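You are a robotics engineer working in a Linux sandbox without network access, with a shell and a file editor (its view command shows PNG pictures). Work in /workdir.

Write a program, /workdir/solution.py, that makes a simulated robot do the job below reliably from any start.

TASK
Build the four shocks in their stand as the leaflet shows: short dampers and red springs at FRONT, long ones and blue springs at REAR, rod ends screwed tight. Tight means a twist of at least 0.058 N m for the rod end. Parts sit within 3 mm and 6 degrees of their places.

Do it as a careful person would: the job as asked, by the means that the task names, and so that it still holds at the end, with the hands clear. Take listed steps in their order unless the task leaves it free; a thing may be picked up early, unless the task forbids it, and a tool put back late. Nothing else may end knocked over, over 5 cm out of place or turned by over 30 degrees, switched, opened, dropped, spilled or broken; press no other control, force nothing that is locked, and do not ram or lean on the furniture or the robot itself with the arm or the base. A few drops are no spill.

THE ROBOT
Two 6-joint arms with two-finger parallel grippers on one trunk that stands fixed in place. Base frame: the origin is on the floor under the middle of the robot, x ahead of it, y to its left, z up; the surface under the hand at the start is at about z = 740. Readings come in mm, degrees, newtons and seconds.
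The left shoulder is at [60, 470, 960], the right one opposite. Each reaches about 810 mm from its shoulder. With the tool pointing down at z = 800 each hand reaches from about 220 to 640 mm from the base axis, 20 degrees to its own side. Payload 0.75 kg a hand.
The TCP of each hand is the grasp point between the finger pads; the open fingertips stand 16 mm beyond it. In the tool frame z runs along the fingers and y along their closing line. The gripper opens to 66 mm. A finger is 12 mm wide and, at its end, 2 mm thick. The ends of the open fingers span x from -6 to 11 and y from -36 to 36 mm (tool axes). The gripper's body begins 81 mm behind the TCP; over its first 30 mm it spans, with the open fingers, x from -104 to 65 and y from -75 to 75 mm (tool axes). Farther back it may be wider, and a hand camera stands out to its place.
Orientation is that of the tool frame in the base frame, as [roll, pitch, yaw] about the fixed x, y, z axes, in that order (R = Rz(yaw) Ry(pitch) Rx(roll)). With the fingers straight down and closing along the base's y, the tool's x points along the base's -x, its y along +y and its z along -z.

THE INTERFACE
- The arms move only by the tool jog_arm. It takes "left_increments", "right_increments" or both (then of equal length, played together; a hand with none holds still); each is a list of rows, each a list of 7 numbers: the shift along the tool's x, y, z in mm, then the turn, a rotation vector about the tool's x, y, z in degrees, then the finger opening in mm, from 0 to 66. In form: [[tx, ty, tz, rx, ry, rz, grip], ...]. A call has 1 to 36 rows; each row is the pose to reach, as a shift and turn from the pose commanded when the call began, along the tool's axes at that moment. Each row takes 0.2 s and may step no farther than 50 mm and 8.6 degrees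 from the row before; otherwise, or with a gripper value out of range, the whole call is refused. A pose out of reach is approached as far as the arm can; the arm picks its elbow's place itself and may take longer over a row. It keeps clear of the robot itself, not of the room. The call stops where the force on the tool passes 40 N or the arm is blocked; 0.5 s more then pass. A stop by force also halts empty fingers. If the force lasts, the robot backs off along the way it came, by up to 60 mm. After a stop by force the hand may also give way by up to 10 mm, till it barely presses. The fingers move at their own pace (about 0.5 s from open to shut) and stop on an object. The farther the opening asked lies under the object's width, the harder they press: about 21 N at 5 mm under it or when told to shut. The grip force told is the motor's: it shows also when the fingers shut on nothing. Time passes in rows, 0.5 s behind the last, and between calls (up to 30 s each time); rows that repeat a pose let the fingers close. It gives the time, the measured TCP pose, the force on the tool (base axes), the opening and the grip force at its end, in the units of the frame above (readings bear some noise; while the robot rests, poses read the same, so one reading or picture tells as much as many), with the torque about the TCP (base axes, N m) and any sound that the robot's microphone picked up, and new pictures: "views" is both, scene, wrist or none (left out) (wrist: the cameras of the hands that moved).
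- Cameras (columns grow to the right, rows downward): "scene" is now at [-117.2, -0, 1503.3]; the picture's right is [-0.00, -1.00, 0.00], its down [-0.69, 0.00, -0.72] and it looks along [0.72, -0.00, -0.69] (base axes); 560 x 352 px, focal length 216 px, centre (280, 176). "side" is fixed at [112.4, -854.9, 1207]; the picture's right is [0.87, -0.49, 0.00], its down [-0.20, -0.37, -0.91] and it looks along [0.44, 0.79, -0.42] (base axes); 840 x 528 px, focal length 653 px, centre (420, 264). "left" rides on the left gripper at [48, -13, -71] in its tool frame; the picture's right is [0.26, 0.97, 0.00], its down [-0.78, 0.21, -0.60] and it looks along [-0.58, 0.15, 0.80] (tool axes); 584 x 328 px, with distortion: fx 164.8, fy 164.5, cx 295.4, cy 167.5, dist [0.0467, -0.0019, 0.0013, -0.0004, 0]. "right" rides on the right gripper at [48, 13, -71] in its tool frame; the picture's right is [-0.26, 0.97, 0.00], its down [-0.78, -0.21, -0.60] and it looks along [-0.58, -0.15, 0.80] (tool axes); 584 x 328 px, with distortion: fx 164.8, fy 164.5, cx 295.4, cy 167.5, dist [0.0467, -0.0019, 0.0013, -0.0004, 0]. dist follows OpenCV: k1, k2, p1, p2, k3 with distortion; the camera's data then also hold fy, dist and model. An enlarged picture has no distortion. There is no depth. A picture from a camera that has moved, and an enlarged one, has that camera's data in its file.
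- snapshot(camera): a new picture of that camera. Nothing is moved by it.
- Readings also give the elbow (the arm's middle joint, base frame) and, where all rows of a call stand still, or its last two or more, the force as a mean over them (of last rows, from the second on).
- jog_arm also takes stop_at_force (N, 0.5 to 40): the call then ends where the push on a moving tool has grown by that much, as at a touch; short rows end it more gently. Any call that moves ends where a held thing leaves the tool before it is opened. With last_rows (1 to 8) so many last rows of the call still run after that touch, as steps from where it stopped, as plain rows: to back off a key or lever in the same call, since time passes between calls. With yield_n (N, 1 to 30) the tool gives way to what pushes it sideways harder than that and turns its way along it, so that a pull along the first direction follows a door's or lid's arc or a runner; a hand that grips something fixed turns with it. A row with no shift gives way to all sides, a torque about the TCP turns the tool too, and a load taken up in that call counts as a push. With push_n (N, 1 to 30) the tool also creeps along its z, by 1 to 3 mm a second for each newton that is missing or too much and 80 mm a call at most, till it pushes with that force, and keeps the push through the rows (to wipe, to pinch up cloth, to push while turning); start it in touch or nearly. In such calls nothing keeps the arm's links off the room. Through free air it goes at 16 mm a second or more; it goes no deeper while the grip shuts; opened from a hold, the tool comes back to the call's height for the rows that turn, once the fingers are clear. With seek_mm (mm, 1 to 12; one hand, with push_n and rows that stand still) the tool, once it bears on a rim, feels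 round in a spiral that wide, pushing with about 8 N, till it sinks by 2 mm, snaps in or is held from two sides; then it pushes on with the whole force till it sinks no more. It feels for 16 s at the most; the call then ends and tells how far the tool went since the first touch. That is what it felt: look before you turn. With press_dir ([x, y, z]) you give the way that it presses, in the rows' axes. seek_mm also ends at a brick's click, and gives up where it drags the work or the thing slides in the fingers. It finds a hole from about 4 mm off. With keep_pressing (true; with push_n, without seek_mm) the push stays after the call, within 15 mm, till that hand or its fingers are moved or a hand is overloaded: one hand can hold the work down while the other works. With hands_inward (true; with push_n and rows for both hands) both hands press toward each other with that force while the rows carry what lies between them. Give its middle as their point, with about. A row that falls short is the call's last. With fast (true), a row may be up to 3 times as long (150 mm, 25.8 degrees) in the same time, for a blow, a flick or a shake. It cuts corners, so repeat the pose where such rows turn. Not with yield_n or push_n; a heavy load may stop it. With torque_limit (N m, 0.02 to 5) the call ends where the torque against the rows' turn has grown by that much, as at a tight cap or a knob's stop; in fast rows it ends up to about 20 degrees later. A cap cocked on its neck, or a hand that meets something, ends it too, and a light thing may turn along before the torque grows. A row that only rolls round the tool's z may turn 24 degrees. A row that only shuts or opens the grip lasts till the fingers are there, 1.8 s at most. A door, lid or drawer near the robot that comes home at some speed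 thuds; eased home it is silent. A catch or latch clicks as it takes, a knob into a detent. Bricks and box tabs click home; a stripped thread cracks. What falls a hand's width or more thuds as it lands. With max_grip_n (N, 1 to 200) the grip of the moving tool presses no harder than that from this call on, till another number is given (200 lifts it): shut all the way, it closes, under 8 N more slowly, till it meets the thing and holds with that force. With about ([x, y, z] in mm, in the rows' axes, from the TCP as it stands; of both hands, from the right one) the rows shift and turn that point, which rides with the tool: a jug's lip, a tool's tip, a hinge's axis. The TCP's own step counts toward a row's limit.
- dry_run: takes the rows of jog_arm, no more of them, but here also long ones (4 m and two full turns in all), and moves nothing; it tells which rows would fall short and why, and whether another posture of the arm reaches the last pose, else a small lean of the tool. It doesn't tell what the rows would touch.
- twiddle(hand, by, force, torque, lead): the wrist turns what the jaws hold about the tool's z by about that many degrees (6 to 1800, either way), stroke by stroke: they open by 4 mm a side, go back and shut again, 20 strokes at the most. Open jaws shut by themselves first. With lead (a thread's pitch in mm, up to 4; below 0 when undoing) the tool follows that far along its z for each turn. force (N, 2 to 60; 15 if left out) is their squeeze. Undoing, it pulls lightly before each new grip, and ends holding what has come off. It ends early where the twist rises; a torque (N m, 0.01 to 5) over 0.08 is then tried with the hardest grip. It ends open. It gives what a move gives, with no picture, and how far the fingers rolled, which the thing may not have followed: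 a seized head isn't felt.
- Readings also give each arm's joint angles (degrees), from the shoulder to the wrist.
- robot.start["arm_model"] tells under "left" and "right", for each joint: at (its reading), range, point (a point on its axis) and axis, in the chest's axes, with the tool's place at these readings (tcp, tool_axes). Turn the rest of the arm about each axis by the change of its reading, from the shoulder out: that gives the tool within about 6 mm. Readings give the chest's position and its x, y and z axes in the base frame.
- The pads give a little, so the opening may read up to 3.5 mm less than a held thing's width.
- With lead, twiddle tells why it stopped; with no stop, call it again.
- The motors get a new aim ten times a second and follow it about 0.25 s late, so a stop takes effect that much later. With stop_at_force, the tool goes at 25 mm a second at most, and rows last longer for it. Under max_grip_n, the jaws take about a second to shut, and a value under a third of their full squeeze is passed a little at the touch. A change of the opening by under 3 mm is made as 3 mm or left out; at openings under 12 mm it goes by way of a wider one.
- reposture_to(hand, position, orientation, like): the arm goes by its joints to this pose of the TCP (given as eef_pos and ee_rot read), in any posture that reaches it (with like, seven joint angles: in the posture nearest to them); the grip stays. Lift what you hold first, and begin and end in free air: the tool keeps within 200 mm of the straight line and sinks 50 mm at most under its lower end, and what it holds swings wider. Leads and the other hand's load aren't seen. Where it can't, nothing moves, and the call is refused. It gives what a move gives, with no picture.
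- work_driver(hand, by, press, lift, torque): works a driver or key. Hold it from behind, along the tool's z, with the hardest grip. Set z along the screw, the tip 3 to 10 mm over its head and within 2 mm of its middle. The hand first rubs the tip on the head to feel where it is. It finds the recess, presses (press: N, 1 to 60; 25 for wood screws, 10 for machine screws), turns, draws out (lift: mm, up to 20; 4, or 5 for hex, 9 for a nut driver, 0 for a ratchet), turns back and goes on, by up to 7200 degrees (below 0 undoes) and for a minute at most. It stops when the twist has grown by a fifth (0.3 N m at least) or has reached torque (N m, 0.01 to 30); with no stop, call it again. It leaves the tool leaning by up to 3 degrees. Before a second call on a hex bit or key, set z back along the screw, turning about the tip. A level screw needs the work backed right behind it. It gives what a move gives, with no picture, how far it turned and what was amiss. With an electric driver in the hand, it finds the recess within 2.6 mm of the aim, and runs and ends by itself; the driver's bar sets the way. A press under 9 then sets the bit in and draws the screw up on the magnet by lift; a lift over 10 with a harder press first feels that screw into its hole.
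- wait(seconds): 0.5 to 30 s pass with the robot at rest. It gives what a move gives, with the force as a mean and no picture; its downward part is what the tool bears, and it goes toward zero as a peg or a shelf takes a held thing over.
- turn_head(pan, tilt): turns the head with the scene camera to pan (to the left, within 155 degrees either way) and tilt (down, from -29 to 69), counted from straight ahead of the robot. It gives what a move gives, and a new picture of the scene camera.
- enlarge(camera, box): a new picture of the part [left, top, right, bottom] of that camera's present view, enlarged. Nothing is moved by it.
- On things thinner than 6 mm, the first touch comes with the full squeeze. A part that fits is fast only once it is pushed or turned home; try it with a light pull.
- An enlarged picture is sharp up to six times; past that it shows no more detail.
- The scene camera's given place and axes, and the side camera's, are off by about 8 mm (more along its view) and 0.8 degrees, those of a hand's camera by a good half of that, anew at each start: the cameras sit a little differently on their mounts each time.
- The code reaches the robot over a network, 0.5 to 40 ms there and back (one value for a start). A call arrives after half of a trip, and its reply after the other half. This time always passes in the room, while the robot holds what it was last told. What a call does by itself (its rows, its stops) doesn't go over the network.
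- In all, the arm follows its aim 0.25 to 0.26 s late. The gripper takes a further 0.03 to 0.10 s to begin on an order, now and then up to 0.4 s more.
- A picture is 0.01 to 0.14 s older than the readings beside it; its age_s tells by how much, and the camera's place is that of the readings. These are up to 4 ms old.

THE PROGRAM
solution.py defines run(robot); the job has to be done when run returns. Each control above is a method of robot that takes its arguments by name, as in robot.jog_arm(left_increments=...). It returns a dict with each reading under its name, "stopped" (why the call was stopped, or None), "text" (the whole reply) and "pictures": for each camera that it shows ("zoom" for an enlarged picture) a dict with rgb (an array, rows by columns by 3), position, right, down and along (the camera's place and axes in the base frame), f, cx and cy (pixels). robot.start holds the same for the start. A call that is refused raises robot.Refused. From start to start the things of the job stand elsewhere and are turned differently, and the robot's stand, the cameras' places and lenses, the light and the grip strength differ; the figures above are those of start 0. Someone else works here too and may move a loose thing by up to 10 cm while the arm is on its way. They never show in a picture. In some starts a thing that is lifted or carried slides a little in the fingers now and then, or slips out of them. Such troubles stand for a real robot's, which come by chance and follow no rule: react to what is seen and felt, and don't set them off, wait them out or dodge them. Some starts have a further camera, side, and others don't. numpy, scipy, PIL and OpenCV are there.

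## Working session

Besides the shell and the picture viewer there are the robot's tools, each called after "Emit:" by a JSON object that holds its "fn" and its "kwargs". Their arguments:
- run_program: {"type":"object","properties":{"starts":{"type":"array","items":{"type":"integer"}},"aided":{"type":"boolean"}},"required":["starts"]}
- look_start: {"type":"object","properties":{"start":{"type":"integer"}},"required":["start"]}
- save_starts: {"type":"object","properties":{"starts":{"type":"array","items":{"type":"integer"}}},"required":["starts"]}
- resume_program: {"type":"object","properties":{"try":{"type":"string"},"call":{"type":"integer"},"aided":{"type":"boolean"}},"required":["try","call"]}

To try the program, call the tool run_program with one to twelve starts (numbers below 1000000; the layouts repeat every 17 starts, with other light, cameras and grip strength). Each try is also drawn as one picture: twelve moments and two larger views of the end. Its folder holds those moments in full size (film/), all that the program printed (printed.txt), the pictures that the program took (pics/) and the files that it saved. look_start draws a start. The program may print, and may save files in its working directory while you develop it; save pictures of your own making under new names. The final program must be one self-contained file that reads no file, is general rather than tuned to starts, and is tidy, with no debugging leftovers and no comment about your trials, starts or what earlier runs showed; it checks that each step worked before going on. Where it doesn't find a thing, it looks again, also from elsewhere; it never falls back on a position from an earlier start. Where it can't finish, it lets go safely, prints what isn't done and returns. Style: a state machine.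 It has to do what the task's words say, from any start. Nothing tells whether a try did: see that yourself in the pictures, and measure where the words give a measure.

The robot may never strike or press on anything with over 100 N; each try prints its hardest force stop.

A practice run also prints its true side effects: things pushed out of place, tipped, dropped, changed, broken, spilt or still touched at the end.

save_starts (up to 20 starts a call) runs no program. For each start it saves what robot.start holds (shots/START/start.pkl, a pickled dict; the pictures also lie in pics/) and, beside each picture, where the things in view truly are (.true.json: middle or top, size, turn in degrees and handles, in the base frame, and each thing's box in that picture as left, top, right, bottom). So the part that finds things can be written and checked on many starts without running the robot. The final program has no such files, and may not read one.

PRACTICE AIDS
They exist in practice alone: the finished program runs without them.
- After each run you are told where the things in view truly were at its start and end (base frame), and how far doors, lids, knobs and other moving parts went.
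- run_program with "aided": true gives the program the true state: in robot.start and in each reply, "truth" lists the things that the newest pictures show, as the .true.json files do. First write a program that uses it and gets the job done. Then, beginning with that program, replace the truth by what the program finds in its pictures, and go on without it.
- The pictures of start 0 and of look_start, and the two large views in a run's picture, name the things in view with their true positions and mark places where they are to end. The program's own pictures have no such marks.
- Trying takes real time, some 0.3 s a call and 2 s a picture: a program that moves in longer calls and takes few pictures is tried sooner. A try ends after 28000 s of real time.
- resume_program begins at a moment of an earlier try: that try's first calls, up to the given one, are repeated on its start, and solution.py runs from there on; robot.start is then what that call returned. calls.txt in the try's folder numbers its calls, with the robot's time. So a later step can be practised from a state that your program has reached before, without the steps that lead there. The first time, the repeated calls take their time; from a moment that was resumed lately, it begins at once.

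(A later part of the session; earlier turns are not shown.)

Emit:
{"fn": "run_program", "kwargs": {"starts": [178,179,180,181]}}

```text
start 178: the program ran to its end; ended at 3274 s after 2771 calls; force stops 0; side effects: none; picture: runs/091_start178/film.png
truly, at the start (base frame, mm): short damper middle [575.0, 283.0, 801.0], turned -110.0 degrees; red spring middle [498.0, 290.0, 769.0], turned -73.0 degrees; spring cup middle [291.0, -203.0, 747.0], turned -137.0 degrees; short damper middle [594.0, 377.0, 801.0], turned -103.0 degrees; red spring middle [438.0, 369.0, 769.0], turned -56.0 degrees; spring cup middle [536.0, -354.0, 747.0], turned -136.0 degrees; long damper middle [585.0, 330.0, 809.0], turned -96.0 degrees; blue spring middle [385.0, 242.0, 777.0], turned 131.0 degrees; spring cup middle [476.0, -359.0, 747.0], turned 169.0 degrees; long damper middle [566.0, 235.0, 809.0], turned -89.0 degrees; blue spring middle [454.0, 240.0, 777.0], turned 118.0 degrees; spring cup middle [575.0, 25.0, 747.0], turned 7.0 degrees; rod end middle [567.0, -134.0, 766.0], turned -140.0 degrees; rod end middle [542.0, -167.0, 766.0], turned -130.0 degrees; rod end middle [516.0, -200.0, 766.0], turned -120.0 degrees; rod end middle [608.0, -350.0, 745.0], turned -116.0 degrees
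truly, at the end (base frame, mm): short damper middle [505.0, 78.0, 805.0], turned -91.0 degrees; red spring middle [505.0, 134.0, 814.0], turned -5.0 degrees; spring cup middle [505.0, 78.0, 846.0], turned -130.0 degrees; short damper middle [505.0, 134.0, 805.0], turned -92.0 degrees; red spring middle [505.0, 78.0, 814.0], turned 24.0 degrees; spring cup middle [505.0, -34.0, 862.0], turned -157.0 degrees; long damper middle [505.0, 22.0, 813.0], turned -90.0 degrees; blue spring middle [505.0, -33.0, 822.0], turned -96.0 degrees; spring cup middle [505.0, 134.0, 846.0], turned -67.0 degrees; long damper middle [505.0, -34.0, 813.0], turned -93.0 degrees; blue spring middle [506.0, 23.0, 822.0], turned -135.0 degrees; spring cup middle [505.0, 23.0, 862.0], turned -16.0 degrees; rod end middle [505.0, 78.0, 865.0], turned 163.0 degrees; rod end middle [505.0, -34.0, 881.0], turned -134.0 degrees; rod end middle [505.0, 22.0, 881.0], turned -142.0 degrees; rod end middle [505.0, 134.0, 865.0], turned -178.0 degrees

start 179: the program ran to its end; ended at 3341 s after 2946 calls; force stops 0; side effects: none; picture: runs/091_start179/film.png
truly, at the start (base frame, mm): short damper middle [577.0, 307.0, 801.0], turned -107.0 degrees; red spring middle [596.0, 176.0, 769.0], turned -132.0 degrees; spring cup middle [611.0, -16.0, 747.0], turned 43.0 degrees; short damper middle [591.0, 402.0, 801.0], turned -100.0 degrees; red spring middle [474.0, 404.0, 769.0], turned 18.0 degrees; spring cup middle [406.0, 73.0, 747.0], turned 103.0 degrees; long damper middle [584.0, 355.0, 809.0], turned -93.0 degrees; blue spring middle [598.0, 119.0, 777.0], turned -96.0 degrees; spring cup middle [353.0, -209.0, 747.0], turned 39.0 degrees; long damper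 middle [570.0, 260.0, 809.0], turned -86.0 degrees; blue spring middle [443.0, 345.0, 777.0], turned 141.0 degrees; spring cup middle [499.0, -317.0, 747.0], turned 11.0 degrees; rod end middle [576.0, -97.0, 745.0], turned -165.0 degrees; rod end middle [643.0, -217.0, 766.0], turned -111.0 degrees; rod end middle [629.0, -257.0, 766.0], turned -101.0 degrees; rod end middle [604.0, -301.0, 759.0], turned -152.0 degrees
truly, at the end (base frame, mm): short damper middle [505.0, 78.0, 805.0], turned -92.0 degrees; red spring middle [505.0, 79.0, 814.0], turned -61.0 degrees; spring cup middle [505.0, 22.0, 862.0], turned 87.0 degrees; short damper middle [505.0, 134.0, 805.0], turned -94.0 degrees; red spring middle [505.0, 134.0, 814.0], turned 24.0 degrees; spring cup middle [505.0, -35.0, 862.0], turned 73.0 degrees; long damper middle [505.0, 22.0, 813.0], turned -93.0 degrees; blue spring middle [505.0, 21.0, 822.0], turned -89.0 degrees; spring cup middle [505.0, 78.0, 846.0], turned -33.0 degrees; long damper middle [505.0, -34.0, 813.0], turned -93.0 degrees; blue spring middle [505.0, -35.0, 822.0], turned -77.0 degrees; spring cup middle [505.0, 134.0, 846.0], turned 56.0 degrees; rod end middle [505.0, 78.0, 865.0], turned 176.0 degrees; rod end middle [505.0, -34.0, 881.0], turned -97.0 degrees; rod end middle [505.0, 22.0, 881.0], turned -96.0 degrees; rod end middle [505.0, 134.0, 865.0], turned -176.0 degrees

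start 180: the program ran to its end; ended at 3275 s after 2818 calls; force stops 0; side effects: none; picture: runs/091_start180/film.png
truly, at the start (base frame, mm): short damper middle [594.0, 217.0, 801.0], turned -91.0 degrees; red spring middle [412.0, 276.0, 769.0], turned -96.0 degrees; spring cup middle [394.0, -22.0, 747.0], turned 95.0 degrees; short damper middle [581.0, 312.0, 801.0], turned -84.0 degrees; red spring middle [416.0, 445.0, 769.0], turned -14.0 degrees; spring cup middle [308.0, -237.0, 747.0], turned -71.0 degrees; long damper middle [588.0, 265.0, 809.0], turned -77.0 degrees; blue spring middle [426.0, 213.0, 777.0], turned 160.0 degrees; spring cup middle [303.0, 37.0, 747.0], turned -56.0 degrees; long damper middle [601.0, 170.0, 809.0], turned -70.0 degrees; blue spring middle [546.0, 392.0, 777.0], turned 151.0 degrees; spring cup middle [739.0, -298.0, 747.0], turned -151.0 degrees; rod end middle [458.0, -152.0, 766.0], turned -91.0 degrees; rod end middle [460.0, -203.0, 759.0], turned 90.0 degrees; rod end middle [474.0, -235.0, 766.0], turned -71.0 degrees; rod end middle [580.0, -326.0, 745.0], turned 44.0 degrees
truly, at the end (base frame, mm): short damper middle [505.0, 78.0, 805.0], turned -91.0 degrees; red spring middle [506.0, 78.0, 814.0], turned -146.0 degrees; spring cup middle [505.0, 78.0, 846.0], turned 100.0 degrees; short damper middle [505.0, 134.0, 805.0], turned -91.0 degrees; red spring middle [505.0, 134.0, 814.0], turned -63.0 degrees; spring cup middle [505.0, 21.0, 862.0], turned 161.0 degrees; long damper middle [505.0, -34.0, 813.0], turned -92.0 degrees; blue spring middle [505.0, -34.0, 822.0], turned 62.0 degrees; spring cup middle [505.0, -34.0, 862.0], turned -79.0 degrees; long damper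 middle [505.0, 22.0, 813.0], turned -94.0 degrees; blue spring middle [505.0, 22.0, 822.0], turned 170.0 degrees; spring cup middle [505.0, 134.0, 846.0], turned -126.0 degrees; rod end middle [505.0, -34.0, 881.0], turned -110.0 degrees; rod end middle [505.0, 22.0, 881.0], turned -59.0 degrees; rod end middle [505.0, 78.0, 865.0], turned 1.0 degrees; rod end middle [505.0, 134.0, 865.0], turned -178.0 degrees

start 181: the program ran to its end; ended at 1092 s after 939 calls; force stops 0; side effects: none; picture: runs/091_start181/film.png
truly, at the start (base frame, mm): short damper middle [614.0, 229.0, 801.0], turned -116.0 degrees; red spring middle [397.0, 123.0, 769.0], turned -67.0 degrees; spring cup middle [607.0, -5.0, 747.0], turned 79.0 degrees; short damper middle [642.0, 321.0, 801.0], turned -109.0 degrees; red spring middle [456.0, 287.0, 769.0], turned -18.0 degrees; spring cup middle [552.0, -263.0, 747.0], turned 71.0 degrees; long damper middle [628.0, 275.0, 809.0], turned -102.0 degrees; blue spring middle [362.0, 68.0, 777.0], turned 1.0 degrees; spring cup middle [581.0, -151.0, 747.0], turned -105.0 degrees; long damper middle [599.0, 183.0, 809.0], turned -95.0 degrees; blue spring middle [432.0, 200.0, 777.0], turned 113.0 degrees; spring cup middle [355.0, -157.0, 747.0], turned -175.0 degrees; rod end middle [561.0, -216.0, 745.0], turned 158.0 degrees; rod end middle [459.0, -272.0, 766.0], turned -81.0 degrees; rod end middle [467.0, -314.0, 766.0], turned -71.0 degrees; rod end middle [475.0, -355.0, 766.0], turned -61.0 degrees
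truly, at the end (base frame, mm): short damper middle [505.0, -22.0, 805.0], turned -90.0 degrees; red spring middle [505.0, 35.0, 814.0], turned -30.0 degrees; spring cup middle [607.0, -5.0, 747.0], turned 79.0 degrees; short damper middle [505.0, 34.0, 805.0], turned -90.0 degrees; red spring middle [505.0, -22.0, 814.0], turned 113.0 degrees; spring cup middle [505.0, -134.0, 862.0], turned 85.0 degrees; long damper middle [505.0, -78.0, 813.0], turned -90.0 degrees; blue spring middle [506.0, -78.0, 822.0], turned -30.0 degrees; spring cup middle [505.0, -22.0, 846.0], turned 179.0 degrees; long damper middle [505.0, -134.0, 813.0], turned -90.0 degrees; blue spring middle [505.0, -134.0, 822.0], turned 56.0 degrees; spring cup middle [505.0, -78.0, 862.0], turned 122.0 degrees; rod end middle [561.0, -216.0, 745.0], turned 158.0 degrees; rod end middle [459.0, -272.0, 766.0], turned -81.0 degrees; rod end middle [467.0, -314.0, 766.0], turned -71.0 degrees; rod end middle [475.0, -355.0, 766.0], turned -61.0 degrees
Not done: shock 1 from the front lacks its cup, rod end.
Not done: shock 2 from the front lacks its rod end.
Not done: shock 3 from the front lacks its rod end.
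Not done: shock 4 from the front lacks its rod end.
```

```bash
cd /workdir; ls runs | tail -8; cat src/f_plan.py; ls runs/091_start181; cat runs/091_start181/printed.txt | tail -20
```

```text
090_start174
090_start175
090_start176
090_start177
091_start178
091_start179
091_start180
091_start181
# ---------------------------------------------------------------- planning

TILTS = np.arange(-150.0, 151.0, 5.0)     # of the fingers against a part's axis
SPINS = np.arange(-180.0, 180.0, 7.5)     # of the fingers round it
STROKE = 90.0
SPOTS = stack(np.array([290.0, 355.0, 420.0])[:, None], np.arange(-280.0, 281.0, 70.0), 0).reshape(-1, 3)
NEVER = 1000.0
# Pinches: the height on the part's axis, the extra opening, how far the closing line may run along the axis, the extra cost.
PINCHES = {"rod end": [(12.5, 8, 1.0, 0), (4.0, 8, 0.4, 2), (19.0, 8, 0.4, 2)],
           "damper": [(48.0, 8, 0.45, 0), (60.0, 8, 0.45, 1), (56.0, 20, 0.7, 2), (62.0, 36, 0.88, 4)]}
NUDGE, NUDGE_OPENING = 30.0, 7


class Hop(namedtuple("Hop", "cost arm part grasp goal slot pinch wider aside", defaults=[NEVER] + [None] * 6 + [0.0] * 2)):
    """One pick and place: the tool's attitude in the part's frame, the part as it is to end, and its slot if any.

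    A pinch, given as the height on the part's axis, is a grasp that lets the part turn in the fingers; it opens
    them wider by some mm, and may have the pads aside, for room.
    """

    def waist(self):
        return self.pinch or self.part.waist

    def opening(self):
        return self.part.opening + self.wider

    def tool(self):
        """The tool's attitude at the grasp; the roll of a lying damper does not tilt the closing line."""
        R = self.part.R @ self.grasp
        return turn_between(R[:, 1], R[:, 1] * [1, 1, 0]) @ R if self.part.kind == "damper" else R

    def grasp_pose(self):
        R = self.tool()
        return pads_at(self.part.at(self.waist()), R, self.part.floor()) + self.aside * heading(azimuth(R)), R


class Nudge(Hop):
    """A push along the floor towards the goal, with the fingers nearly shut."""

    def opening(self):
        return NUDGE_OPENING

    def way(self):
        return unit((self.goal.p - self.part.p) * [1, 1, 0])

    def grasp_pose(self):
        R = self.tool()
        return behind(self.part, self.way(), R), R


def behind(part, way, R):
    """The TCP that puts the fingertips just off the floor and just behind the part, for a push that way."""
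    body, floor = np.concatenate(part.hull()), part.floor()
    p = pads_at(np.r_[part.at(part.height / 2)[:2], floor], R, floor + 1.5)
    fingers = np.concatenate(finger_points(NUDGE_OPENING)) @ R.mT + p[..., None, :]
    front = np.where(fingers[..., 2] < body[:, 2].max() + 3, fingers @ way, -np.inf).max(-1)
    return p - (front - (body @ way).min() + 4)[..., None] * way


def pads_at(point, R, floor=0.0):
    """The TCP that puts the pads at the point, or higher where the fingertips would touch the floor."""
    dip = 5 * np.abs(R[..., 2, 2]) + 5.3 * np.abs(R[..., 2, 0])
    return point + np.maximum(floor + 0.8 + dip - point[2], 0)[..., None] * Z - R @ PAD


def off_spots(part):
    """How far the part is from the nearest of the spots where parts are put down."""
    return norm((SPOTS - part.at(part.waist))[:, :2]).min()


def posture_cost(arm, p, R):
    """Grows as the arm nears a joint limit, full stretch or a straight wrist."""
    q = arm.joints(p, R)
    room = stack(arm.margin(q) / 10, (q[..., 2] - 12) / 24, (q[..., 4] - 12) / 18).min(-1)
    return np.where(room > 0.15, 10 * np.clip(1 - room, 0, 1) ** 2, NEVER) + np.abs(q[..., 3]) / 90 + np.abs(q[..., 5]) / 120


def access_cost(arm, obstacles, p, R, gap, floor, leeway=0.0):
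    """Cost of coming straight down to each pose from over the obstacles and working there with that opening."""
    cost = posture_cost(arm, p, R)
    for lift in np.linspace(0, max(obstacles.ceiling() - floor, 20), 4)[1:]:
        fit = cost < NEVER
        cost[fit] = np.maximum(cost[fit], posture_cost(arm, p[fit] + lift * Z, R[fit]))
    fit, hand, floor = cost < NEVER, gripper_points(gap), min(floor, STAND_TOP)
    if fit.any():
        heights = R[fit][:, 2] @ hand.T + p[fit][:, 2:] + np.where(hand[:, 2] > -10, 7, -1) - floor
        room = np.min([obstacles.room(p[fit], R[fit], gap, floor) + leeway, heights.min(1),
                       1.5 * obstacles.peg_room(p[fit], R[fit], gap) + leeway / 3], 0)
        cost[fit] += np.where(room > 1.0, 14 * np.clip(1 - room / 8, 0, 1) ** 2, NEVER)
    return cost


def grasps(part):
    """The tool's attitudes in the part's frame, by tilt and spin; a rod end is held by its rim or by its faces."""
    return attitude(SPINS[::12] if part.kind == "rod end" else SPINS, TILTS[:, None])


def alike(part, cost):
    """For each grasp, the least cost among the grasps that hold the part in the same way."""
    if part.round:
        return np.broadcast_to(cost.min(-1, keepdims=True), cost.shape)
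    return np.minimum(cost, np.roll(cost, cost.shape[-1] // 2, -1))


def hold_costs(arm, obstacles, part, attitudes=None):
    """Cost, by attitude and grasp, of working on the part where it is; the attitudes turn it round its waist."""
    tools = (part.R[None] if attitudes is None else attitudes)[:, None, None] @ grasps(part)
    usable = (np.abs(tools[..., 2, 1]) < 0.1) & (tools[..., 2, 2] < -0.3)
    cost = np.full(usable.shape, NEVER)
    if usable.any():
        _, first, index = np.unique(np.round(tools[usable].reshape(-1, 9) @ np.sqrt(np.arange(2, 11)) ** 3, 5), True, True)
        R, floor = tools[usable][first], part.floor()
        cost[usable] = access_cost(arm, obstacles, pads_at(part.at(part.waist), R, floor), R, part.opening, floor)[index]
    return cost


def slot_costs(arm, obstacles, part):
    """Attitudes of a part at its place in the stand, and the cost of each grasp; a rod end needs room for a stroke."""
    attitudes = rot_z(SPINS) if part.kind == "rod end" else part.R[None]
    cost = hold_costs(arm, obstacles, part, attitudes)
    if part.kind == "rod end":
        sweep = np.array([np.roll(cost, k, 0) for k in range(int(STROKE / 7.5) + 1)])
        cost = 0.7 * sweep.max(0) + 0.3 * sweep.mean(0) + NEVER * (sweep.max(0) >= NEVER) + [0, 25, 0, 25]
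    if part.kind == "damper":
        cost = np.max([np.roll(cost, k, -1) for k in (-1, 0, 1)], 0)
    cost = cost + 0.25 * np.minimum(np.max([np.roll(cost, k, 1) for k in (-2, -1, 1, 2)], 0) - cost, 20).clip(0)
    backward = np.where((TILTS < -20) & (part.kind == "damper"), 25, NEVER)
    steep = np.where(part.kind == "rod end", 15 * (TILTS > 50), 0)
    return attitudes, cost + np.where(TILTS < 15, backward, ((TILTS - 32) / 14) ** 2 + steep)[:, None]


class Planner:
    """Chooses the next pick and place, by way of free slots or of the mat where one grasp does not do.

    With leeway (mm), pinches and nudges may come that much nearer to obstacles, whose outlines have a margin.
    """

    def __init__(self, arms, bench, failed, leeway):
        self.arms, self.bench, self.failed, self.leeway, self.memo = arms, bench, failed, leeway, {}

    def remembered(self, function, part, *arguments):
        key = function.__name__, part if part.kind == "damper" else str(part), arguments
        if key not in self.memo:
            self.memo[key] = function(part, *arguments)
        return self.memo[key]

    def surroundings(self, part, later):
        """The obstacles without that part; if later, with the shocks as they will stand when it is due."""
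        kinds = KINDS[:KINDS.index(part.kind)] if later else []
        return self.bench.obstacles(part, more=[self.bench.due(index, kind) for index in range(4) for kind in kinds])

    def shunned(self, part, tools):
        """Extra cost of the tool's attitudes that are like those of failed tries on the same spot."""
        tried = [R for point, R in self.failed if norm(point - part.at(part.middle)) < 15]
        return sum((12 * np.exp((np.sum(tools * R, (-1, -2)) - 3) / 0.15) for R in tried), np.zeros(tools.shape[:-2]))

    def access(self, hop):
        """The cost of reaching the hop's grasp, with the part as it is known now."""
        p, R = hop.grasp_pose()
        return access_cost(hop.arm, self.bench.obstacles(hop.part), p[None], R[None], hop.opening(), hop.part.floor(), 3.0)[0]

    def slot_options(self, part, index):
        """The poses of the part in that slot, and the cost by arm, pose and grasp."""
        goal = self.bench.due(index, part.kind, part.long if part.kind == "damper" else None)
        tables = [slot_costs(arm, self.surroundings(part, True), goal) for arm in self.arms]
        attitudes, costs = tables[0][0], np.array([cost for _, cost in tables])
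        return [(goal, R, index) for R in attitudes], costs + self.shunned(goal, attitudes[:, None, None] @ grasps(goal))

    def free_spots(self, reach=36.0):
        obstacles = self.bench.obstacles()
        around = np.concatenate([ring(radius, 5) for radius in np.arange(reach, 10, -18)])
        return [spot for spot in SPOTS if obstacles.clearance(around + spot) > 10]

    def stations(self, part, upright):
        """Places where the part may wait, like slot_options."""
        rests, options = part.rests()[:1 if upright else None], []
        if part.kind == "damper":
            options = [self.remembered(self.slot_options, part, index) for index in self.bench.vacant()]
            rests = [(height, rot_z(SPINS[::2]) @ part.R) for height, _ in rests[1:]]
        obstacles = self.surroundings(part if part.kind == "damper" else Part(part.kind, part.long), True)
        for spot in self.free_spots(36 if upright else max(36, part.waist)):
            for height, attitudes in rests:
                goal = part.resting(spot + height * Z, attitudes[0])
                goal.p[:2] += (spot - goal.at(part.waist))[:2]
                costs = np.array([hold_costs(arm, obstacles, goal, attitudes) for arm in self.arms])
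                costs += self.shunned(goal, attitudes[:, None, None] @ grasps(goal)) + 2 * (spot[0] < 300)
                options.append(([(goal, R, None) for R in attitudes], costs))
        return options

    def route(self, part, fetch=False, later=False):
        """The first hop of the part's cheapest way into the stand; if fetch, a hop to a place where it can wait."""
        bench, hop_cost = self.bench, 25 if part.kind == "damper" else 12
        slots = [index for index in bench.wanting(part) if bench.parked(index) in (None, part)]
        options = [self.remembered(self.slot_options, part, index) for index in slots]
        if not options:
            return Hop()
        faces = np.array([0, 3, 0, 3]) if part.kind == "rod end" else 0
        start = np.array([hold_costs(arm, self.surroundings(part, later), part)[0] for arm in self.arms])
        start += faces + self.shunned(part, part.R @ grasps(part))
        places, costs = sum((item[0] for item in options), []), np.concatenate([item[1] for item in options], 1)
        onward = alike(part, costs.min(1))
        options = self.remembered(self.stations, part, part.upright()) if fetch or (start + onward).min() > hop_cost + 3 else []
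        costs = costs + NEVER * fetch
        if options:
            waiting = np.concatenate([item[1] for item in options], 1)
            for _ in range(3):
                via = waiting + ((waiting + faces + onward[:, None]).min((0, 2, 3)) + hop_cost)[:, None, None]
                onward = np.minimum(onward, alike(part, via.min(1)))
            places, costs = places + sum((item[0] for item in options), []), np.concatenate([costs, via], 1)
        total = start + alike(part, costs.min(1))
        side, tilt, spin = np.unravel_index(total.argmin(), total.shape)
        choice = np.where(alike(part, np.arange(total.shape[-1]) != spin), np.inf, costs[side, :, tilt])
        place, turned = np.unravel_index(choice.argmin(), choice.shape)
        (goal, R, slot), held = places[place], grasps(part)[tilt]
        goal = goal.resting(goal.at(part.waist), R @ held[turned] @ held[spin].T, part.waist)
        return Hop(total.min(), self.arms[side], part, held[spin], goal, slot)

    def pinch(self, part, obstacles):
        """A hop that brings a lying rod end or damper out into the open; the fingers turn it as they close."""
        tools, floor, best = attitude(SPINS, TILTS[np.abs(TILTS - 5) < 53, None]), part.floor(), Hop()
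        spots, crosswise = self.free_spots(max(36, part.waist)), np.abs(tools[..., 1] @ part.R[:, 2])
        awkward = 10 * crosswise * np.sqrt(1 - crosswise ** 2) + 2 * crosswise + self.shunned(part, tools)
        for arm, (waist, wider, most, extra), aside in itertools.product(self.arms, PINCHES[part.kind], (0.0, -3.5, 3.5)):
            point, opening = part.at(waist), part.opening + wider
            p = pads_at(point, tools, floor) + aside * heading(SPINS)
            start = access_cost(arm, obstacles, p, tools, opening, floor, self.leeway) + awkward
            start += extra + NEVER * (crosswise > most) + abs(aside)
            for spot in sorted(spots, key=lambda spot: norm(spot - [365, -arm.mirror * 170, 0]))[:3 * (start.min() < best.cost)]:
                there = spot + (point[2] - floor) * Z
                end = access_cost(arm, obstacles, pads_at(there, tools), tools, opening, 0)
                total = start + end.min(1, keepdims=True)
                lean, spin = np.unravel_index(total.argmin(), total.shape)
                if total.min() < best.cost:
                    grasp = part.R.T @ tools[lean, spin]
                    goal = part.resting(there, tools[lean, end[lean].argmin()] @ grasp.T, waist)
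                    best = Hop(total.min(), arm, part, grasp, goal, None, waist, wider, aside)
        return best

    def hardship(self, part, obstacles):
        """How hard it is to get at the part where it lies."""
        far = min(norm((part.p - arm.shoulder)[:2]) for arm in self.arms)
        costs = [hold_costs(arm, obstacles, part).min() for arm in self.arms]
        costs += [] if part.round else [self.pinch(part, obstacles).cost + 10]
        return min(40, *costs) + max(abs(far - 450) - 120, 0) / 4 + max(far - 680, 0)

    def nudge(self, part):
        """A hop that pushes a low part to where it is easier to get at; a damper's tab also turns as it rolls."""
        bench, floor, beads, best = self.bench, part.floor(), part.beads(), Hop()
        obstacles, tools = bench.obstacles(part), attitude(SPINS[::2], np.arange(-30.0, 61.0, 10.0)[:, None]).reshape(-1, 3, 3)
        before = self.hardship(part, obstacles)
        for way in heading(SPINS[::2]):
            goal = part.moved(part.p + NUDGE * way, part.R)
            goal.p[2] += min(bench.floor(goal.at(part.middle)) - floor, 0)
            track = beads[:, None, :3] + np.arange(8, NUDGE, 4)[:, None] * way
            pegs = norm((track[:, :, None] - obstacles.pegs)[..., :2]).min((1, 2), initial=np.inf) - obstacles.PEG
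            room = np.minimum(obstacles.clearance(track, floor), pegs)
            if (room < np.minimum(beads[:, 3], obstacles.ROOM) - 1.5 - self.leeway).any():
                continue
            rolling = 12 * norm(np.cross(way, part.R[:, 2])) ** 4 * (part.kind == "damper")
            gain, start = before - self.hardship(goal, obstacles) + rolling, behind(part, way, tools)
            for arm in self.arms * int(gain > 5):
                cost = np.max([access_cost(arm, obstacles, start + step * way, tools, NUDGE_OPENING, floor, self.leeway)
                               for step in np.linspace(0, NUDGE + 4, 5)], 0)
                cost += 8 * np.abs(tools[..., 1] @ way) + self.shunned(part, tools) + 20 * ramp(gain, 40, 0)
                if cost.min() < best.cost:
                    best = Nudge(cost.min(), arm, part, part.R.T @ tools[cost.argmin()], goal)
        return best

    def put_away(self, arm):
        """A hop that ends with a held damper in a vacant slot, or else with the part at rest on a free spot of the mat."""
        part, obstacles, best = arm.held, self.bench.obstacles(), Hop(np.inf)
        for index, flip in itertools.product(self.bench.vacant(), (0, 180) if part.kind == "damper" else ()):
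            goal = self.bench.due(index, "damper", part.long)
            goal.R = rot_z(flip) @ goal.R
            R = goal.R @ part.seat[1].T
            p = goal.p - R @ part.seat[0]
            cost = access_cost(arm, obstacles, p[None], R[None], part.opening, 0)[0] + self.shunned(goal, R)
            if cost < min(best.cost, 24):
                best = Hop(cost, arm, part, part.seat[1].T, goal, index)
        if best.arm:
            return best
        tools = attitude(SPINS, TILTS[np.abs(TILTS - 5) < 53, None])
        tilt = angle(tools @ part.seat[1][:, 2], Z)
        unrest = np.minimum(np.abs(tilt - 90), tilt + NEVER * (part.kind == "damper"))
        points = part.in_hand() @ tools.mT
        for spot in SPOTS:
            p = spot - points[..., 2].min(-1)[..., None] * Z
            cost = access_cost(arm, obstacles, p, tools, part.opening + 8, 0)
            cost += unrest / 2 + norm(spot - [355, -arm.mirror * 100, 0]) / 40
            cost += 5 * (obstacles.ROOM - obstacles.clearance(points + p[..., None, :]))
            cost += 2 * (obstacles.ROOM - obstacles.clearance(spread(part.height / 2 + 25, 12.0) + spot + 5 * Z))
            pick = np.unravel_index(cost.argmin(), cost.shape)
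            if cost.min() < best.cost:
                goal = part.moved(p[pick] + tools[pick] @ part.seat[0], tools[pick] @ part.seat[1])
                best = Hop(cost.min(), arm, part, part.seat[1].T, goal, None, part.waist, 8)
        return best

    def turning(self, index):
        """The hand and the stroke with which the rod end in that slot is best turned."""
        part = self.bench.shocks[index][-1]
        places, costs = self.slot_options(part, index)
        side, place, tilt, spin = np.unravel_index(costs.argmin(), costs.shape)
        goal, R, _ = places[place]
        return Hop(costs.min(), self.arms[side], part, grasps(part)[tilt, spin], goal.moved(goal.p, R), index)

    def way_out(self, part, fetch=False):
        """The part's route; where that is poor, a pinch or a nudge."""
        hop = self.route(part, fetch)
        in_the_open = part.kind == "damper" and off_spots(part) < 22
        if hop.cost > 50 and not (part.round or part.upright() or in_the_open):
            pinch = self.pinch(part, self.bench.obstacles(part))
            hop = pinch._replace(cost=50 + pinch.cost) if 50 + pinch.cost < hop.cost else hop
        if hop.cost > 90 and (part.kind == "cup" or not part.upright()):
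            nudge = self.nudge(part)
            hop = nudge._replace(cost=90 + nudge.cost / 5) if nudge.arm and 90 + nudge.cost / 5 < hop.cost else hop
        return hop

    def next_hop(self, kind):
        """The next hop towards mounting a part of that kind, or None."""
        bench = self.bench
        spare = [part for part in bench.loose if part.kind != "damper"]
        if kind == "damper":
            for part in spare:
                if bench.stand_slabs()[0].aside(part.p) < 170 and part.p[0] > bench.stand[0][0] - 50:
                    later = self.route(part, later=True).cost
                    hop = self.way_out(part, fetch=True) if later > 15 else Hop()
                    if hop.cost < min(later - 3, NEVER):
                        return hop
        due = [part for part in bench.loose if part.kind == kind]
        if kind == "damper":
            due = [part for part in due if part.long] or due
        hop = min((self.way_out(part) for part in due), key=lambda hop: hop.cost, default=Hop())
        if hop.cost < NEVER:
            return hop
        goals = due + [bench.due(index, kind) for part in due for index in bench.wanting(part)]
        distances = {part: min((part.distance(goal) for goal in goals if goal is not part), default=np.inf) for part in spare}
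        near = [part for part in spare if distances[part] < (110 if off_spots(part) > 10 else 45)]
        hops = (self.way_out(part, fetch=True) for part in sorted(near, key=distances.get))
        return next((hop for hop in hops if hop.cost < NEVER), None)
calls.txt
film
film.png
pics
printed.txt
solution.py
Not done: shock 1 from the front lacks its cup, rod end.
Not done: shock 2 from the front lacks its rod end.
Not done: shock 3 from the front lacks its rod end.
Not done: shock 4 from the front lacks its rod end.
```

```bash
cd /workdir; wc -l src/*.py; cat src/g_job.py | head -420
```

```text
   100 src/a_geom.py
   253 src/b_view.py
   483 src/c_arm.py
   257 src/d_parts.py
   152 src/d_sight.py
   232 src/e_bench.py
   339 src/f_plan.py
   595 src/g_job.py
  2411 total


# ---------------------------------------------------------------- the job

# Hand poses as x, distance to the hand's own side, z, azimuth and lean.
CALIBRATION_POSES = [(330, 330, 200, 20, 0), (330, 330, 185, -60, 0), (330, 330, 185, 100, 0), (300, 80, 185, 55, 0),
                     (400, 50, 185, 50, 35), (380, 150, 185, 85, 30), (400, 300, 185, -15, 30), (430, 420, 185, 10, 25),
                     (400, 420, 185, 10, -20), (520, 100, 185, 40, 20)]
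LOOKOUTS = np.array([(190, 280, 430, 8, 26), (270, 170, 380, 5, 8), (400, 430, 370, 45, 25), (300, 250, 380, 0, -20),
                     (440, 150, 330, 15, 22)])
LOOKOUT_SHIFT = np.array([(20, 60, -20, -15, -13), (90, -10, -20, 10, 8), (60, 20, -20, 20, -5), (30, -50, -10, 10, 0),
                          (40, 60, -10, -10, 0)])
TIGHT = 0.058    # N m
SNUG, FIRM = 2.5 * TIGHT, 2.8 * TIGHT    # twists while turning, which include the rod end's rubbing on its cup
PITCH, THREAD_TRAVEL = 0.7, 4.29
BY_RIM = 10.5    # finger gap between those on a rod end's faces and on its rim
MOST_HOPS, MOST_TROUBLES = 90, 20


def station_pose(arm, station):
    x, y, z, facing, lean = station
    return np.array([x, -arm.mirror * y, z], float), attitude(arm.mirror * facing, lean)


class Thread:
    """A rod end's way down its rod: the turn that is sure to be left (slack, in degrees) and the twist that it meets.

    The wrist's friction shows as twist too, so strokes well before the end give the readings' zero.
    """

    def __init__(self):
        self.slack, self.idle, self.twists = 360 * THREAD_TRAVEL / PITCH, [], []

    def feel(self, arm, turned):
        self.slack -= turned
        if self.slack > 130:
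            self.idle.append((azimuth(arm.pose()[1]), arm.gap > BY_RIM, arm.twist()))
        else:
            self.twists.append(self.twist(arm, 3))

    def twist(self, arm, count):
        """The twist about the rod, from so many readings."""
        R, (azimuths, grips, readings) = arm.pose()[1], np.reshape(self.idle, (-1, 3)).T
        weights = np.exp(-(wrap(azimuths - azimuth(R)) / 12) ** 2) * np.where(grips == (arm.gap > BY_RIM), 1, 0.1)
        return (arm.twist(count) - weights @ readings / (weights.sum() + 0.5)) / cos(leaning(R))

    def tight(self, arm, least):
        """Whether the twist has risen to least, and is still well over TIGHT after a rest in which the rubbing dies away."""
        count = 5 if self.slack > 0 else 3
        if len(self.twists) < count or np.median(self.twists[-count:]) < least:
            return False
        arm.robot.wait(seconds=8.0)
        lasting = self.twist(arm, 11)
        note("REST", "%.0f" % (2206 - self.slack), "g", arm.gap, "moving", np.median(self.twists[-count:]), "%.3f" % lasting)
        return lasting > 1.3 * TIGHT


class Job:
    """The state machine: each state is a method that returns the next state."""

    def __init__(self, robot):
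        self.robot, self.bench = robot, Bench()
        self.arms = [Arm(robot, "right"), Arm(robot, "left")]
        self.sketches, self.failed = [], []
        self.hop, self.askew = None, [False] * len(SLOT_PLACES)
        self.hops = self.troubles = self.lost = self.searches = self.misses = 0
        self.threads = [Thread() for _ in SLOT_PLACES]

    def run(self, state):
        while state:
            try:
                state = state()
            except (Trouble, self.robot.Refused, ValueError) as trouble:
                note("TROUBLE", state.__name__, trouble)
                print(f"Trouble in {state.__name__}: {trouble}.")
                self.troubles += 1
                state = self.recover if self.troubles < MOST_TROUBLES + 5 else self.give_up if state != self.give_up else None
        self.report()

    # --- getting about

    def other(self, arm):
        return self.arms[arm is self.arms[0]]

    def ceiling(self):
        return 168.0 if self.bench.stand is None else self.bench.obstacles().ceiling()

    def planner(self):
        return Planner(self.arms, self.bench, self.failed, 2.0 * self.searches)

    def travel(self, arm, p, R, grip=None):
        """Goes up, over everything, and ends at this pose or straight over it."""
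        ceiling = self.ceiling()
        arm.rise(ceiling)
        near(arm.berth(self.other(arm), arm.over(p, R, ceiling), R))
        arm.swing(arm.over(p, R, ceiling), R, ceiling, Obstacles([], self.bench.leaflet), grip)

    def go_to(self, arm, station, grip=None):
        p, R = station_pose(arm, station)
        if norm(arm.pose()[0] - p) > 20:
            self.travel(arm, p, R, grip)

    def park(self, arm):
        self.go_to(arm, LOOKOUTS[0], 0)

    def park_both(self):
        """Parks the arms, first the one whose way keeps farther from the other."""
        for arm in sorted(self.arms, key=lambda arm: -arm.berth(self.other(arm), *station_pose(arm, LOOKOUTS[0]))):
            self.park(arm)

    def watch(self, arm, point):
        """Sends the other hand to where its camera sees the point from the side; returns the hands that see it."""
        watcher, obstacles = self.other(arm), self.bench.obstacles()
        distance, facing = (a.ravel() for a in np.meshgrid([150.0, 200.0, 260.0], SPINS))
        R = attitude(facing, 35)
        p = np.r_[point[:2], max(self.ceiling() + 18, 175)] - distance[:, None] * heading(facing)
        cost = posture_cost(watcher, p, R) + ((np.abs(wrap(facing - azimuth(arm.pose()[1]))) - 90) / 15) ** 2 + distance / 30
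        busy = cKDTree(arm.body(arm.q))
        for k in np.flatnonzero(cost < NEVER):
            hand, camera = gripper_points(66) @ R[k].T + p[k], p[k] + R[k] @ watcher.camera_seat[0]
            ray = point + 8 * Z + np.arange(28, norm(camera - point), 6)[:, None] * unit(camera - point)
            room = busy.query(np.r_[hand, watcher.links(watcher.joints(p[k], R[k]))])[0].min()
            cost[k] += NEVER * (room < 70 or obstacles.clearance(hand) < 10)
            cost[k] += 20 * ramp(room, 110, 70) + 30 * ramp(obstacles.clearance(ray), 8, 0)
        for k in np.argsort(cost)[:min((cost < NEVER).sum(), 16)]:
            if watcher.berth(arm, p[k], R[k]) > 55:
                note("watch", facing[k], distance[k], cost[k], cost[k] - cost.min())
                self.travel(watcher, p[k], R[k], 66)
                return [arm, watcher]
        return [arm]

    # --- measuring

    def close_up(self, arm, points, margin, *shown):
        """An enlarged view of these points, with the parts that may confuse it hidden."""
        view = arm.zoom(arm.look(), points, margin)
        p, R = self.other(arm).pose()
        outlines = [finger @ R.T + p for finger in finger_points(self.other(arm).gap)]
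        outlines += [piece for part in self.bench.loose + self.bench.mounted() if part not in shown for piece in part.hull()]
        return view.masked([piece for piece in outlines if view.inside(view.project(piece)).any()])

    def sight(self, arm, part):
        """Measures a resting part from close by; returns whether it shows."""
        view = self.close_up(arm, part.ends(), 24, part)
        middle, before = part.at(part.middle), part.R
        twins = {seen: copy.copy(part) for seen in [view] + [view.shaded()] * (part.shape.colour == "black")}
        score, share, twin = max(((*self.bench.refine([seen], twin, 12.0), twin) for seen, twin in twins.items()),
                                 key=lambda find: find[0] + 2 * find[1])
        note("sight", score, share, twin.at(part.middle) - middle)
        keep("sight", view, twin.detail(), twin.p, twin.R)
        if score < 0.5 or share < 0.45:
            return False
        same_looks = twin.R @ rot_z(np.arange(0, 360, 1 if part.round else 180))
        part.p, part.R = twin.p, max(same_looks, key=lambda R: np.sum(R * before))
        return True

    def gauge(self, eyes, entry):
        """Measures how the part sits in the hand, against the stand or cup that it is to meet at entry."""
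        arm, part, slot = self.hop.arm, self.hop.part, self.hop.slot
        shock = [] if slot is None else self.bench.shocks[slot]
        guide = [] if slot is None else {"damper": STAND, "rod end": [CUP_EDGES]}.get(part.kind, [])
        guide_p, guide_R = (shock[-1].p, shock[-1].R) if shock else self.bench.stand
        p, R = arm.pose()
        points = [entry, p + R @ part.seat[0], p + R @ PAD]
        if guide:
            points.append(guide_p + (np.sign(SLOT_PLACES[slot]) * 50 * guide_R[:, 1] if guide == STAND else 4 * Z))
        views = [self.close_up(eye, points, 14, *shock) for eye in eyes]
        p, R = arm.pose()
        part.p, part.R = p + R @ part.seat[0], R @ part.seat[1]
        for view in views if guide else []:
            ray = unit(guide_p - view.p)
            across = unit(np.cross(Z, ray))
            frame = np.array([across, np.cross(ray, across), ray]).T
            doubt = [2, 2, 0.3, 0.01, 0.01, 0.01]
            seen, _, share = fit([view.masked(part.hull(), 2)], guide, guide_p, guide_R, doubt, frame=frame)
            view.p = view.p - (seen - guide_p) * (share > 0.3)
            note(" guide", share, (seen - guide_p) @ frame)
            keep("guide", view, guide[-1], guide_p, guide_R)
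        if guide == STAND:
            views = [view.masked([piece @ guide_R.T + guide_p for piece in STAND[2].pieces], 0.3) for view in views]
        shape, pads = part.detail(held=True), p + R @ PAD
        cants = [-12, 0, 12] if part.kind == "rod end" else [0]
        turns = [rot(R @ [cant, pivoted, 0]) for pivoted in range(-24, 25, 6) for cant in cants]
        slides = [-14, 0, 14, 28] if part.kind == "damper" and arm.gap < 5 else [0]
        poses = [(pads + turn @ (part.at(slide) - pads), turn @ part.R) for turn in turns for slide in slides]
        shifts, doubt = spread(8, 1.0, (R[:, 0], R[:, 2])), [3, 3, 3, 5, 5, 0.1 if part.round else 8]
        yaws = [-20, -7, 7, 20] if part.kind == "damper" else [0]
        found_p, found_R, _, share = locate(views, shape, poses, shifts, doubt, part.waist, yaws)
        note("gauge", _, share, found_p - part.p, rotvec(found_R @ part.R.T))
        for view in views: keep("held", view, shape, found_p, found_R)
        if share < 0.5:
            raise Trouble(f"the {part} does not show between the fingers")
        part.p, part.R, part.seat = found_p, found_R, (R.T @ (found_p - p), R.T @ found_R)

    def hooked(self):
        """Whether the held rod end has taken to its thread: lifted a little, it then brings the shock along.

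        If the cup plainly stays behind, the hand stays up too, so that the thread cannot catch unnoticed.
        """
        arm, shock = self.hop.arm, self.bench.shocks[self.hop.slot]
        cup, (p, R) = shock[-1], arm.pose()
        shifts = np.concatenate([spread(3, 1.0) + z * Z for z in range(-1, 13)])
        for lift in (8, 12):
            arm.move(p + lift * Z, R, step=3.0, free=False)
            view = self.close_up(arm, [cup.p, cup.at(cup.height + 9)], 16, *shock)
            seen, _, _, share = locate([view], cup.detail(), [(cup.p, cup.R)], shifts, [2, 2, 3, 3, 3, 0.1], cup.middle)
            note("hooked", share, seen - cup.p, arm.pose()[0] - p, arm.gap)
            keep("hooked", view, cup.detail(), seen, cup.R)
            if share < 0.4 or seen[2] > cup.p[2] + 2.5 or arm.gap < EMPTY:
                arm.move(p, R, step=3.0, free=False)
                return True
        return False

    # --- states

    def calibrate(self):
        """Fits each arm's model to where its camera finds itself over the mat's grid."""
        for arm in self.arms:
            arm.anchor(arm.joints(np.array([300, -arm.mirror * 330, 280.0]), attitude(0, 0)))
        for arm in self.arms:
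            arm.calibration[12:15] = self.arms[0].calibration[12:15]
            for station in CALIBRATION_POSES:
                self.travel(arm, *station_pose(arm, station))
                view = arm.look(9.0 if not arm.sightings else 4.5 if len(arm.sightings) < 3 else 3.0)
                if view.errors is not None:
                    arm.sightings.append((arm.q, view.p, view.R, view.errors))
                    self.sketches.append(view)
                    arm.calibrate()
            note("calibrated", len(arm.sightings), arm.calibration[:6], arm.calibration[12:15])
            if len(arm.sightings) < len(CALIBRATION_POSES) / 2:
                raise Trouble(f"the mat's grid does not show to the {arm.side} camera")
            self.park(arm)
        self.bench.deck = [Slab(np.mean([arm.calibration[12:15] for arm in self.arms], 0), 0, (190, 620), 96)]
        return self.search

    def survey(self):
        """Checks that the parts are still where they were."""
        self.park_both()
        changed = self.bench.lacking() > self.lost or self.bench.gone([arm.look() for arm in self.arms])
        return self.search if changed else self.choose

    def search(self):
        """Looks from more and more places, other ones at each repeat, for the parts that are not accounted for."""
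        bench, views, lookouts = self.bench, [], LOOKOUTS + (self.searches + self.misses) % 3 * LOOKOUT_SHIFT
        for lookout, least in zip(lookouts, (0.8, 0.7, 0.55, 0.55, 0.48)):
            for arm in self.arms:
                self.go_to(arm, lookout, 0)
            views += [arm.panorama() for arm in self.arms]
            if bench.stand is None:
                bench.find_stand(views)
                if bench.stand is None:
                    continue
                bench.find_table(views + self.sketches)
                self.sketches = []
            bench.find_boards(views)
            note("gone", [str(part) for part in bench.gone(views)])
            bench.forget(bench.gone(views))
            bench.find_mounted(views)
            while bench.lacking() and bench.find_parts(views, least):
                pass
            if not bench.lacking():
                break
        note("search", len(views), [(str(part), count) for part, count in bench.missing()])
        shot(self, views)
        self.lost = bench.lacking()
        self.park_both()
        return self.choose

    def choose(self):
        """Takes up the leaflet's steps in their order."""
        bench = self.bench
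        checkpoint(self)
        self.hops += 1
        if all(bench.tight) or self.hops > MOST_HOPS or self.troubles > MOST_TROUBLES:
            return self.finish
        slack = [slot for slot, shock in enumerate(bench.shocks) if len(shock) == len(KINDS) and not bench.tight[slot]]
        if slack:
            self.hop = self.planner().turning(slack[0])
            note("HOP turn", self.hops, describe(self.hop))
            return self.inspect
        self.hop = bench.stand and self.planner().next_hop(KINDS[min(map(len, bench.shocks))])
        if self.hop:
            note("HOP", self.hops, describe(self.hop))
            self.searches = 0
            return self.pick
        self.searches += 1
        bench.forget_loose()
        return self.search if self.searches < 3 else self.finish

    def pick(self):
        """Goes over the part, measures it and comes down to it."""
        hop, bench = self.hop, self.bench
        arm, part, waist, opening = hop.arm, hop.part, hop.waist(), hop.opening()
        (p, R), access, expected = hop.grasp_pose(), self.planner().access(hop), part.R
        hover = (np.concatenate(part.hull())[:, 2].max() - part.at(waist)[2] + 24) * Z
        steeply = part.upright() and part.height > 50 and leaning(R) > 30
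        self.park(self.other(arm))
        if steeply:
            steep = attitude(azimuth(R), 25)
            self.travel(arm, p + arm.lengths[2] * (steep - R)[:, 2] * [1, 1, 0], steep, opening)
        else:
            self.travel(arm, p, R, opening)
            arm.move(p + hover, R)
        shows = self.sight(arm, part) or isinstance(hop, Nudge)    # shut fingers may hide what they are to push
        self.misses = 0 if shows else self.misses + 1
        if not shows:
            bench.forget_loose()
            raise Trouble(f"the {part} is not where it was")
        (planned_p, planned_R), (p, R) = (p, R), hop.grasp_pose()
        if norm(p - planned_p) > 8 or norm(rotvec(part.R @ expected.T)) > 14:
            self.failed.append((part.at(part.middle), planned_R))
            return self.choose
        if self.planner().access(hop) > access + 5:
            return self.choose
        if steeply:
            self.travel(arm, p, R)
            arm.look()
        arm.settle(p + 0.6 * hover, R, 2.0, 2)
        error = arm.settle(p, R, 0.9, 4)
        note("reach", error)
        if error > 3.5:
            bench.forget_loose()
            raise Trouble(f"something is in the way of the {part}")
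        return self.push if isinstance(hop, Nudge) else self.grip

    def push(self):
        """Pushes the part out into the open; the search then finds how it has come to lie."""
        arm, way, (p, R) = self.hop.arm, self.hop.way(), self.hop.grasp_pose()
        self.bench.loose.remove(self.hop.part)
        arm.move(p + (NUDGE + 4) * way, R, step=4.0, free=False)
        arm.move(p + (NUDGE - 2) * way + 3 * Z, R, free=False)
        arm.rise(self.ceiling())
        return self.survey

    def grip(self):
        """Shuts the fingers on the part and checks by their gap that they have it."""
        hop, bench = self.hop, self.bench
        arm, part, waist, (p, R) = hop.arm, hop.part, hop.waist(), hop.arm.pose()
        gap, by_faces = arm.squeeze(0), abs(hop.grasp[0, 1]) > 0.7
        gaps = [part.gaps]
        if part.kind == "rod end":
            gaps = [(5.5, 14.6), (21, 25.5)] if hop.pinch else [(5.5, BY_RIM) if by_faces else (BY_RIM, 14.6)]
        for _ in range(2):
            if part.kind == "rod end" and 13.1 < gap < 15.5:    # wedged across the corners of its rim
                note("wedged", gap)
                arm.squeeze(gap + 5)
                gap = arm.squeeze(0)
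        note("grip", gap)
        bench.loose.remove(part)
        if not any(low < gap < high for low, high in gaps):
            arm.squeeze(hop.opening())
            raise Trouble(f"the fingers did not close on the {part}")
        arm.held, part.seat = part, ((part.at(waist) - p) @ R * [1, 0, 1] - waist * hop.grasp[2], hop.grasp.T)
        return self.carry

    def carry(self):
        """Takes the part over its goal; a rod end is held lightly, as a hard grip on its round rim can shoot it out."""
        arm, part, goal = self.hop.arm, self.hop.part, self.hop.goal
        R, axis = goal.R @ self.hop.grasp, part.seat[1][:, 2]
        arm.limit_grip(LIGHT_GRIP if part.kind == "rod end" else FULL_GRIP)
        self.travel(arm, goal.p - R @ part.seat[0], R)
        arm.limit_grip(FULL_GRIP)
        note("carried", arm.gap)
        if arm.gap < EMPTY:
            raise Trouble(f"the {part} has left the fingers")
        if part.kind == "damper" and arm.gap < 5 and dot(PAD - part.seat[0], axis) < part.neck:    # it hangs by its rod now
            part.seat = PAD - (part.height - 5) * axis, part.seat[1]
            return self.carry
        return self.place if goal.upright() and not self.hop.pinch else self.lay_down

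    def lay_down(self):
        """Lays the part on the mat; the search then finds how it has come to lie."""
        arm, part, goal = self.hop.arm, self.hop.part, self.hop.goal
        waist = self.hop.waist()
        R, point = goal.R @ self.hop.grasp, part.seat[0] + waist * part.seat[1][:, 2]
        depth = arm.lower(point, goal.at(waist), R, 1.0)
        note("laid", depth)
        self.let_go(arm, self.hop.opening())
        return self.survey

    def place(self):
        """Lowers the part upright onto the mat, into its slot, or onto its shock."""
        arm, part, goal, slot = self.hop.arm, self.hop.part, self.hop.goal, self.hop.slot
        # Height over the goal at which the part meets what takes it, and the least and most that it has to go on from there.
        height, least, most = (0.0, -2.0, 1.5) if slot is None else {
            "damper": (TAB, 12.0, 15.7), "spring": (part.neck - 34, part.neck - 39, part.neck - 36),
            "cup": (20.0, 10.5, 12.0), "rod end": (6.2, 0.5, 4.5)}[part.kind]
        entry, eyes, lead = goal.p + height * Z, None, 0.0
        hover = (44 if part.kind == "spring" and slot is not None else 18) * Z
        R = goal.R @ self.hop.grasp
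        for _ in range(6):
            arm.move(entry + hover - R @ part.seat[0], R)
            eyes = eyes or self.watch(arm, entry)
            for _ in range(2):
                self.gauge(eyes, entry)
                R = turn_between(part.R[:, 2], Z) @ arm.pose()[1]
                if part.kind == "damper":
                    R = rot_z(wrap(azimuth(goal.R) - azimuth(R @ part.seat[1]), 180)) @ R
                else:
                    R = min(rot_z(np.array([0.0, -8, 8, -16, 16])) @ R,
                            key=lambda R: posture_cost(arm, entry + hover - R @ part.seat[0], R) >= NEVER)
                if norm(rotvec(R @ arm.pose()[1].T)) < 7:
                    break
                arm.move(entry + hover - R @ part.seat[0], R)
            if posture_cost(arm, goal.p - R @ part.seat[0], R) >= NEVER:
                raise Trouble(f"the {part} has slid too far in the fingers")
            depth = arm.lower(part.seat[0], entry, R, min(most, 21), lead)
            lead -= 0.6 * np.clip(dot(arm.spot(part.seat[0]) - entry, heading(arm.q[0])), -5, 3)
            if part.kind == "damper" and 0.8 < depth < least:
                depth = arm.coax(part.seat[0], entry, R, most)
            if most > 21 and depth > 19:
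                arm.move(entry - most * Z - R @ part.seat[0], R, free=False)
                depth = (entry - arm.spot(part.seat[0]))[2]
            note("depth", depth, traced())
            for eye in eyes[1:]: keep("down", eye.zoom(eye.look(1.01), [entry, entry + 15 * Z], 15))
            if slot is not None and part.kind == "rod end":
                if least < depth < most or self.hooked():
                    return self.start_thread
            elif depth > least:
                return self.release
```

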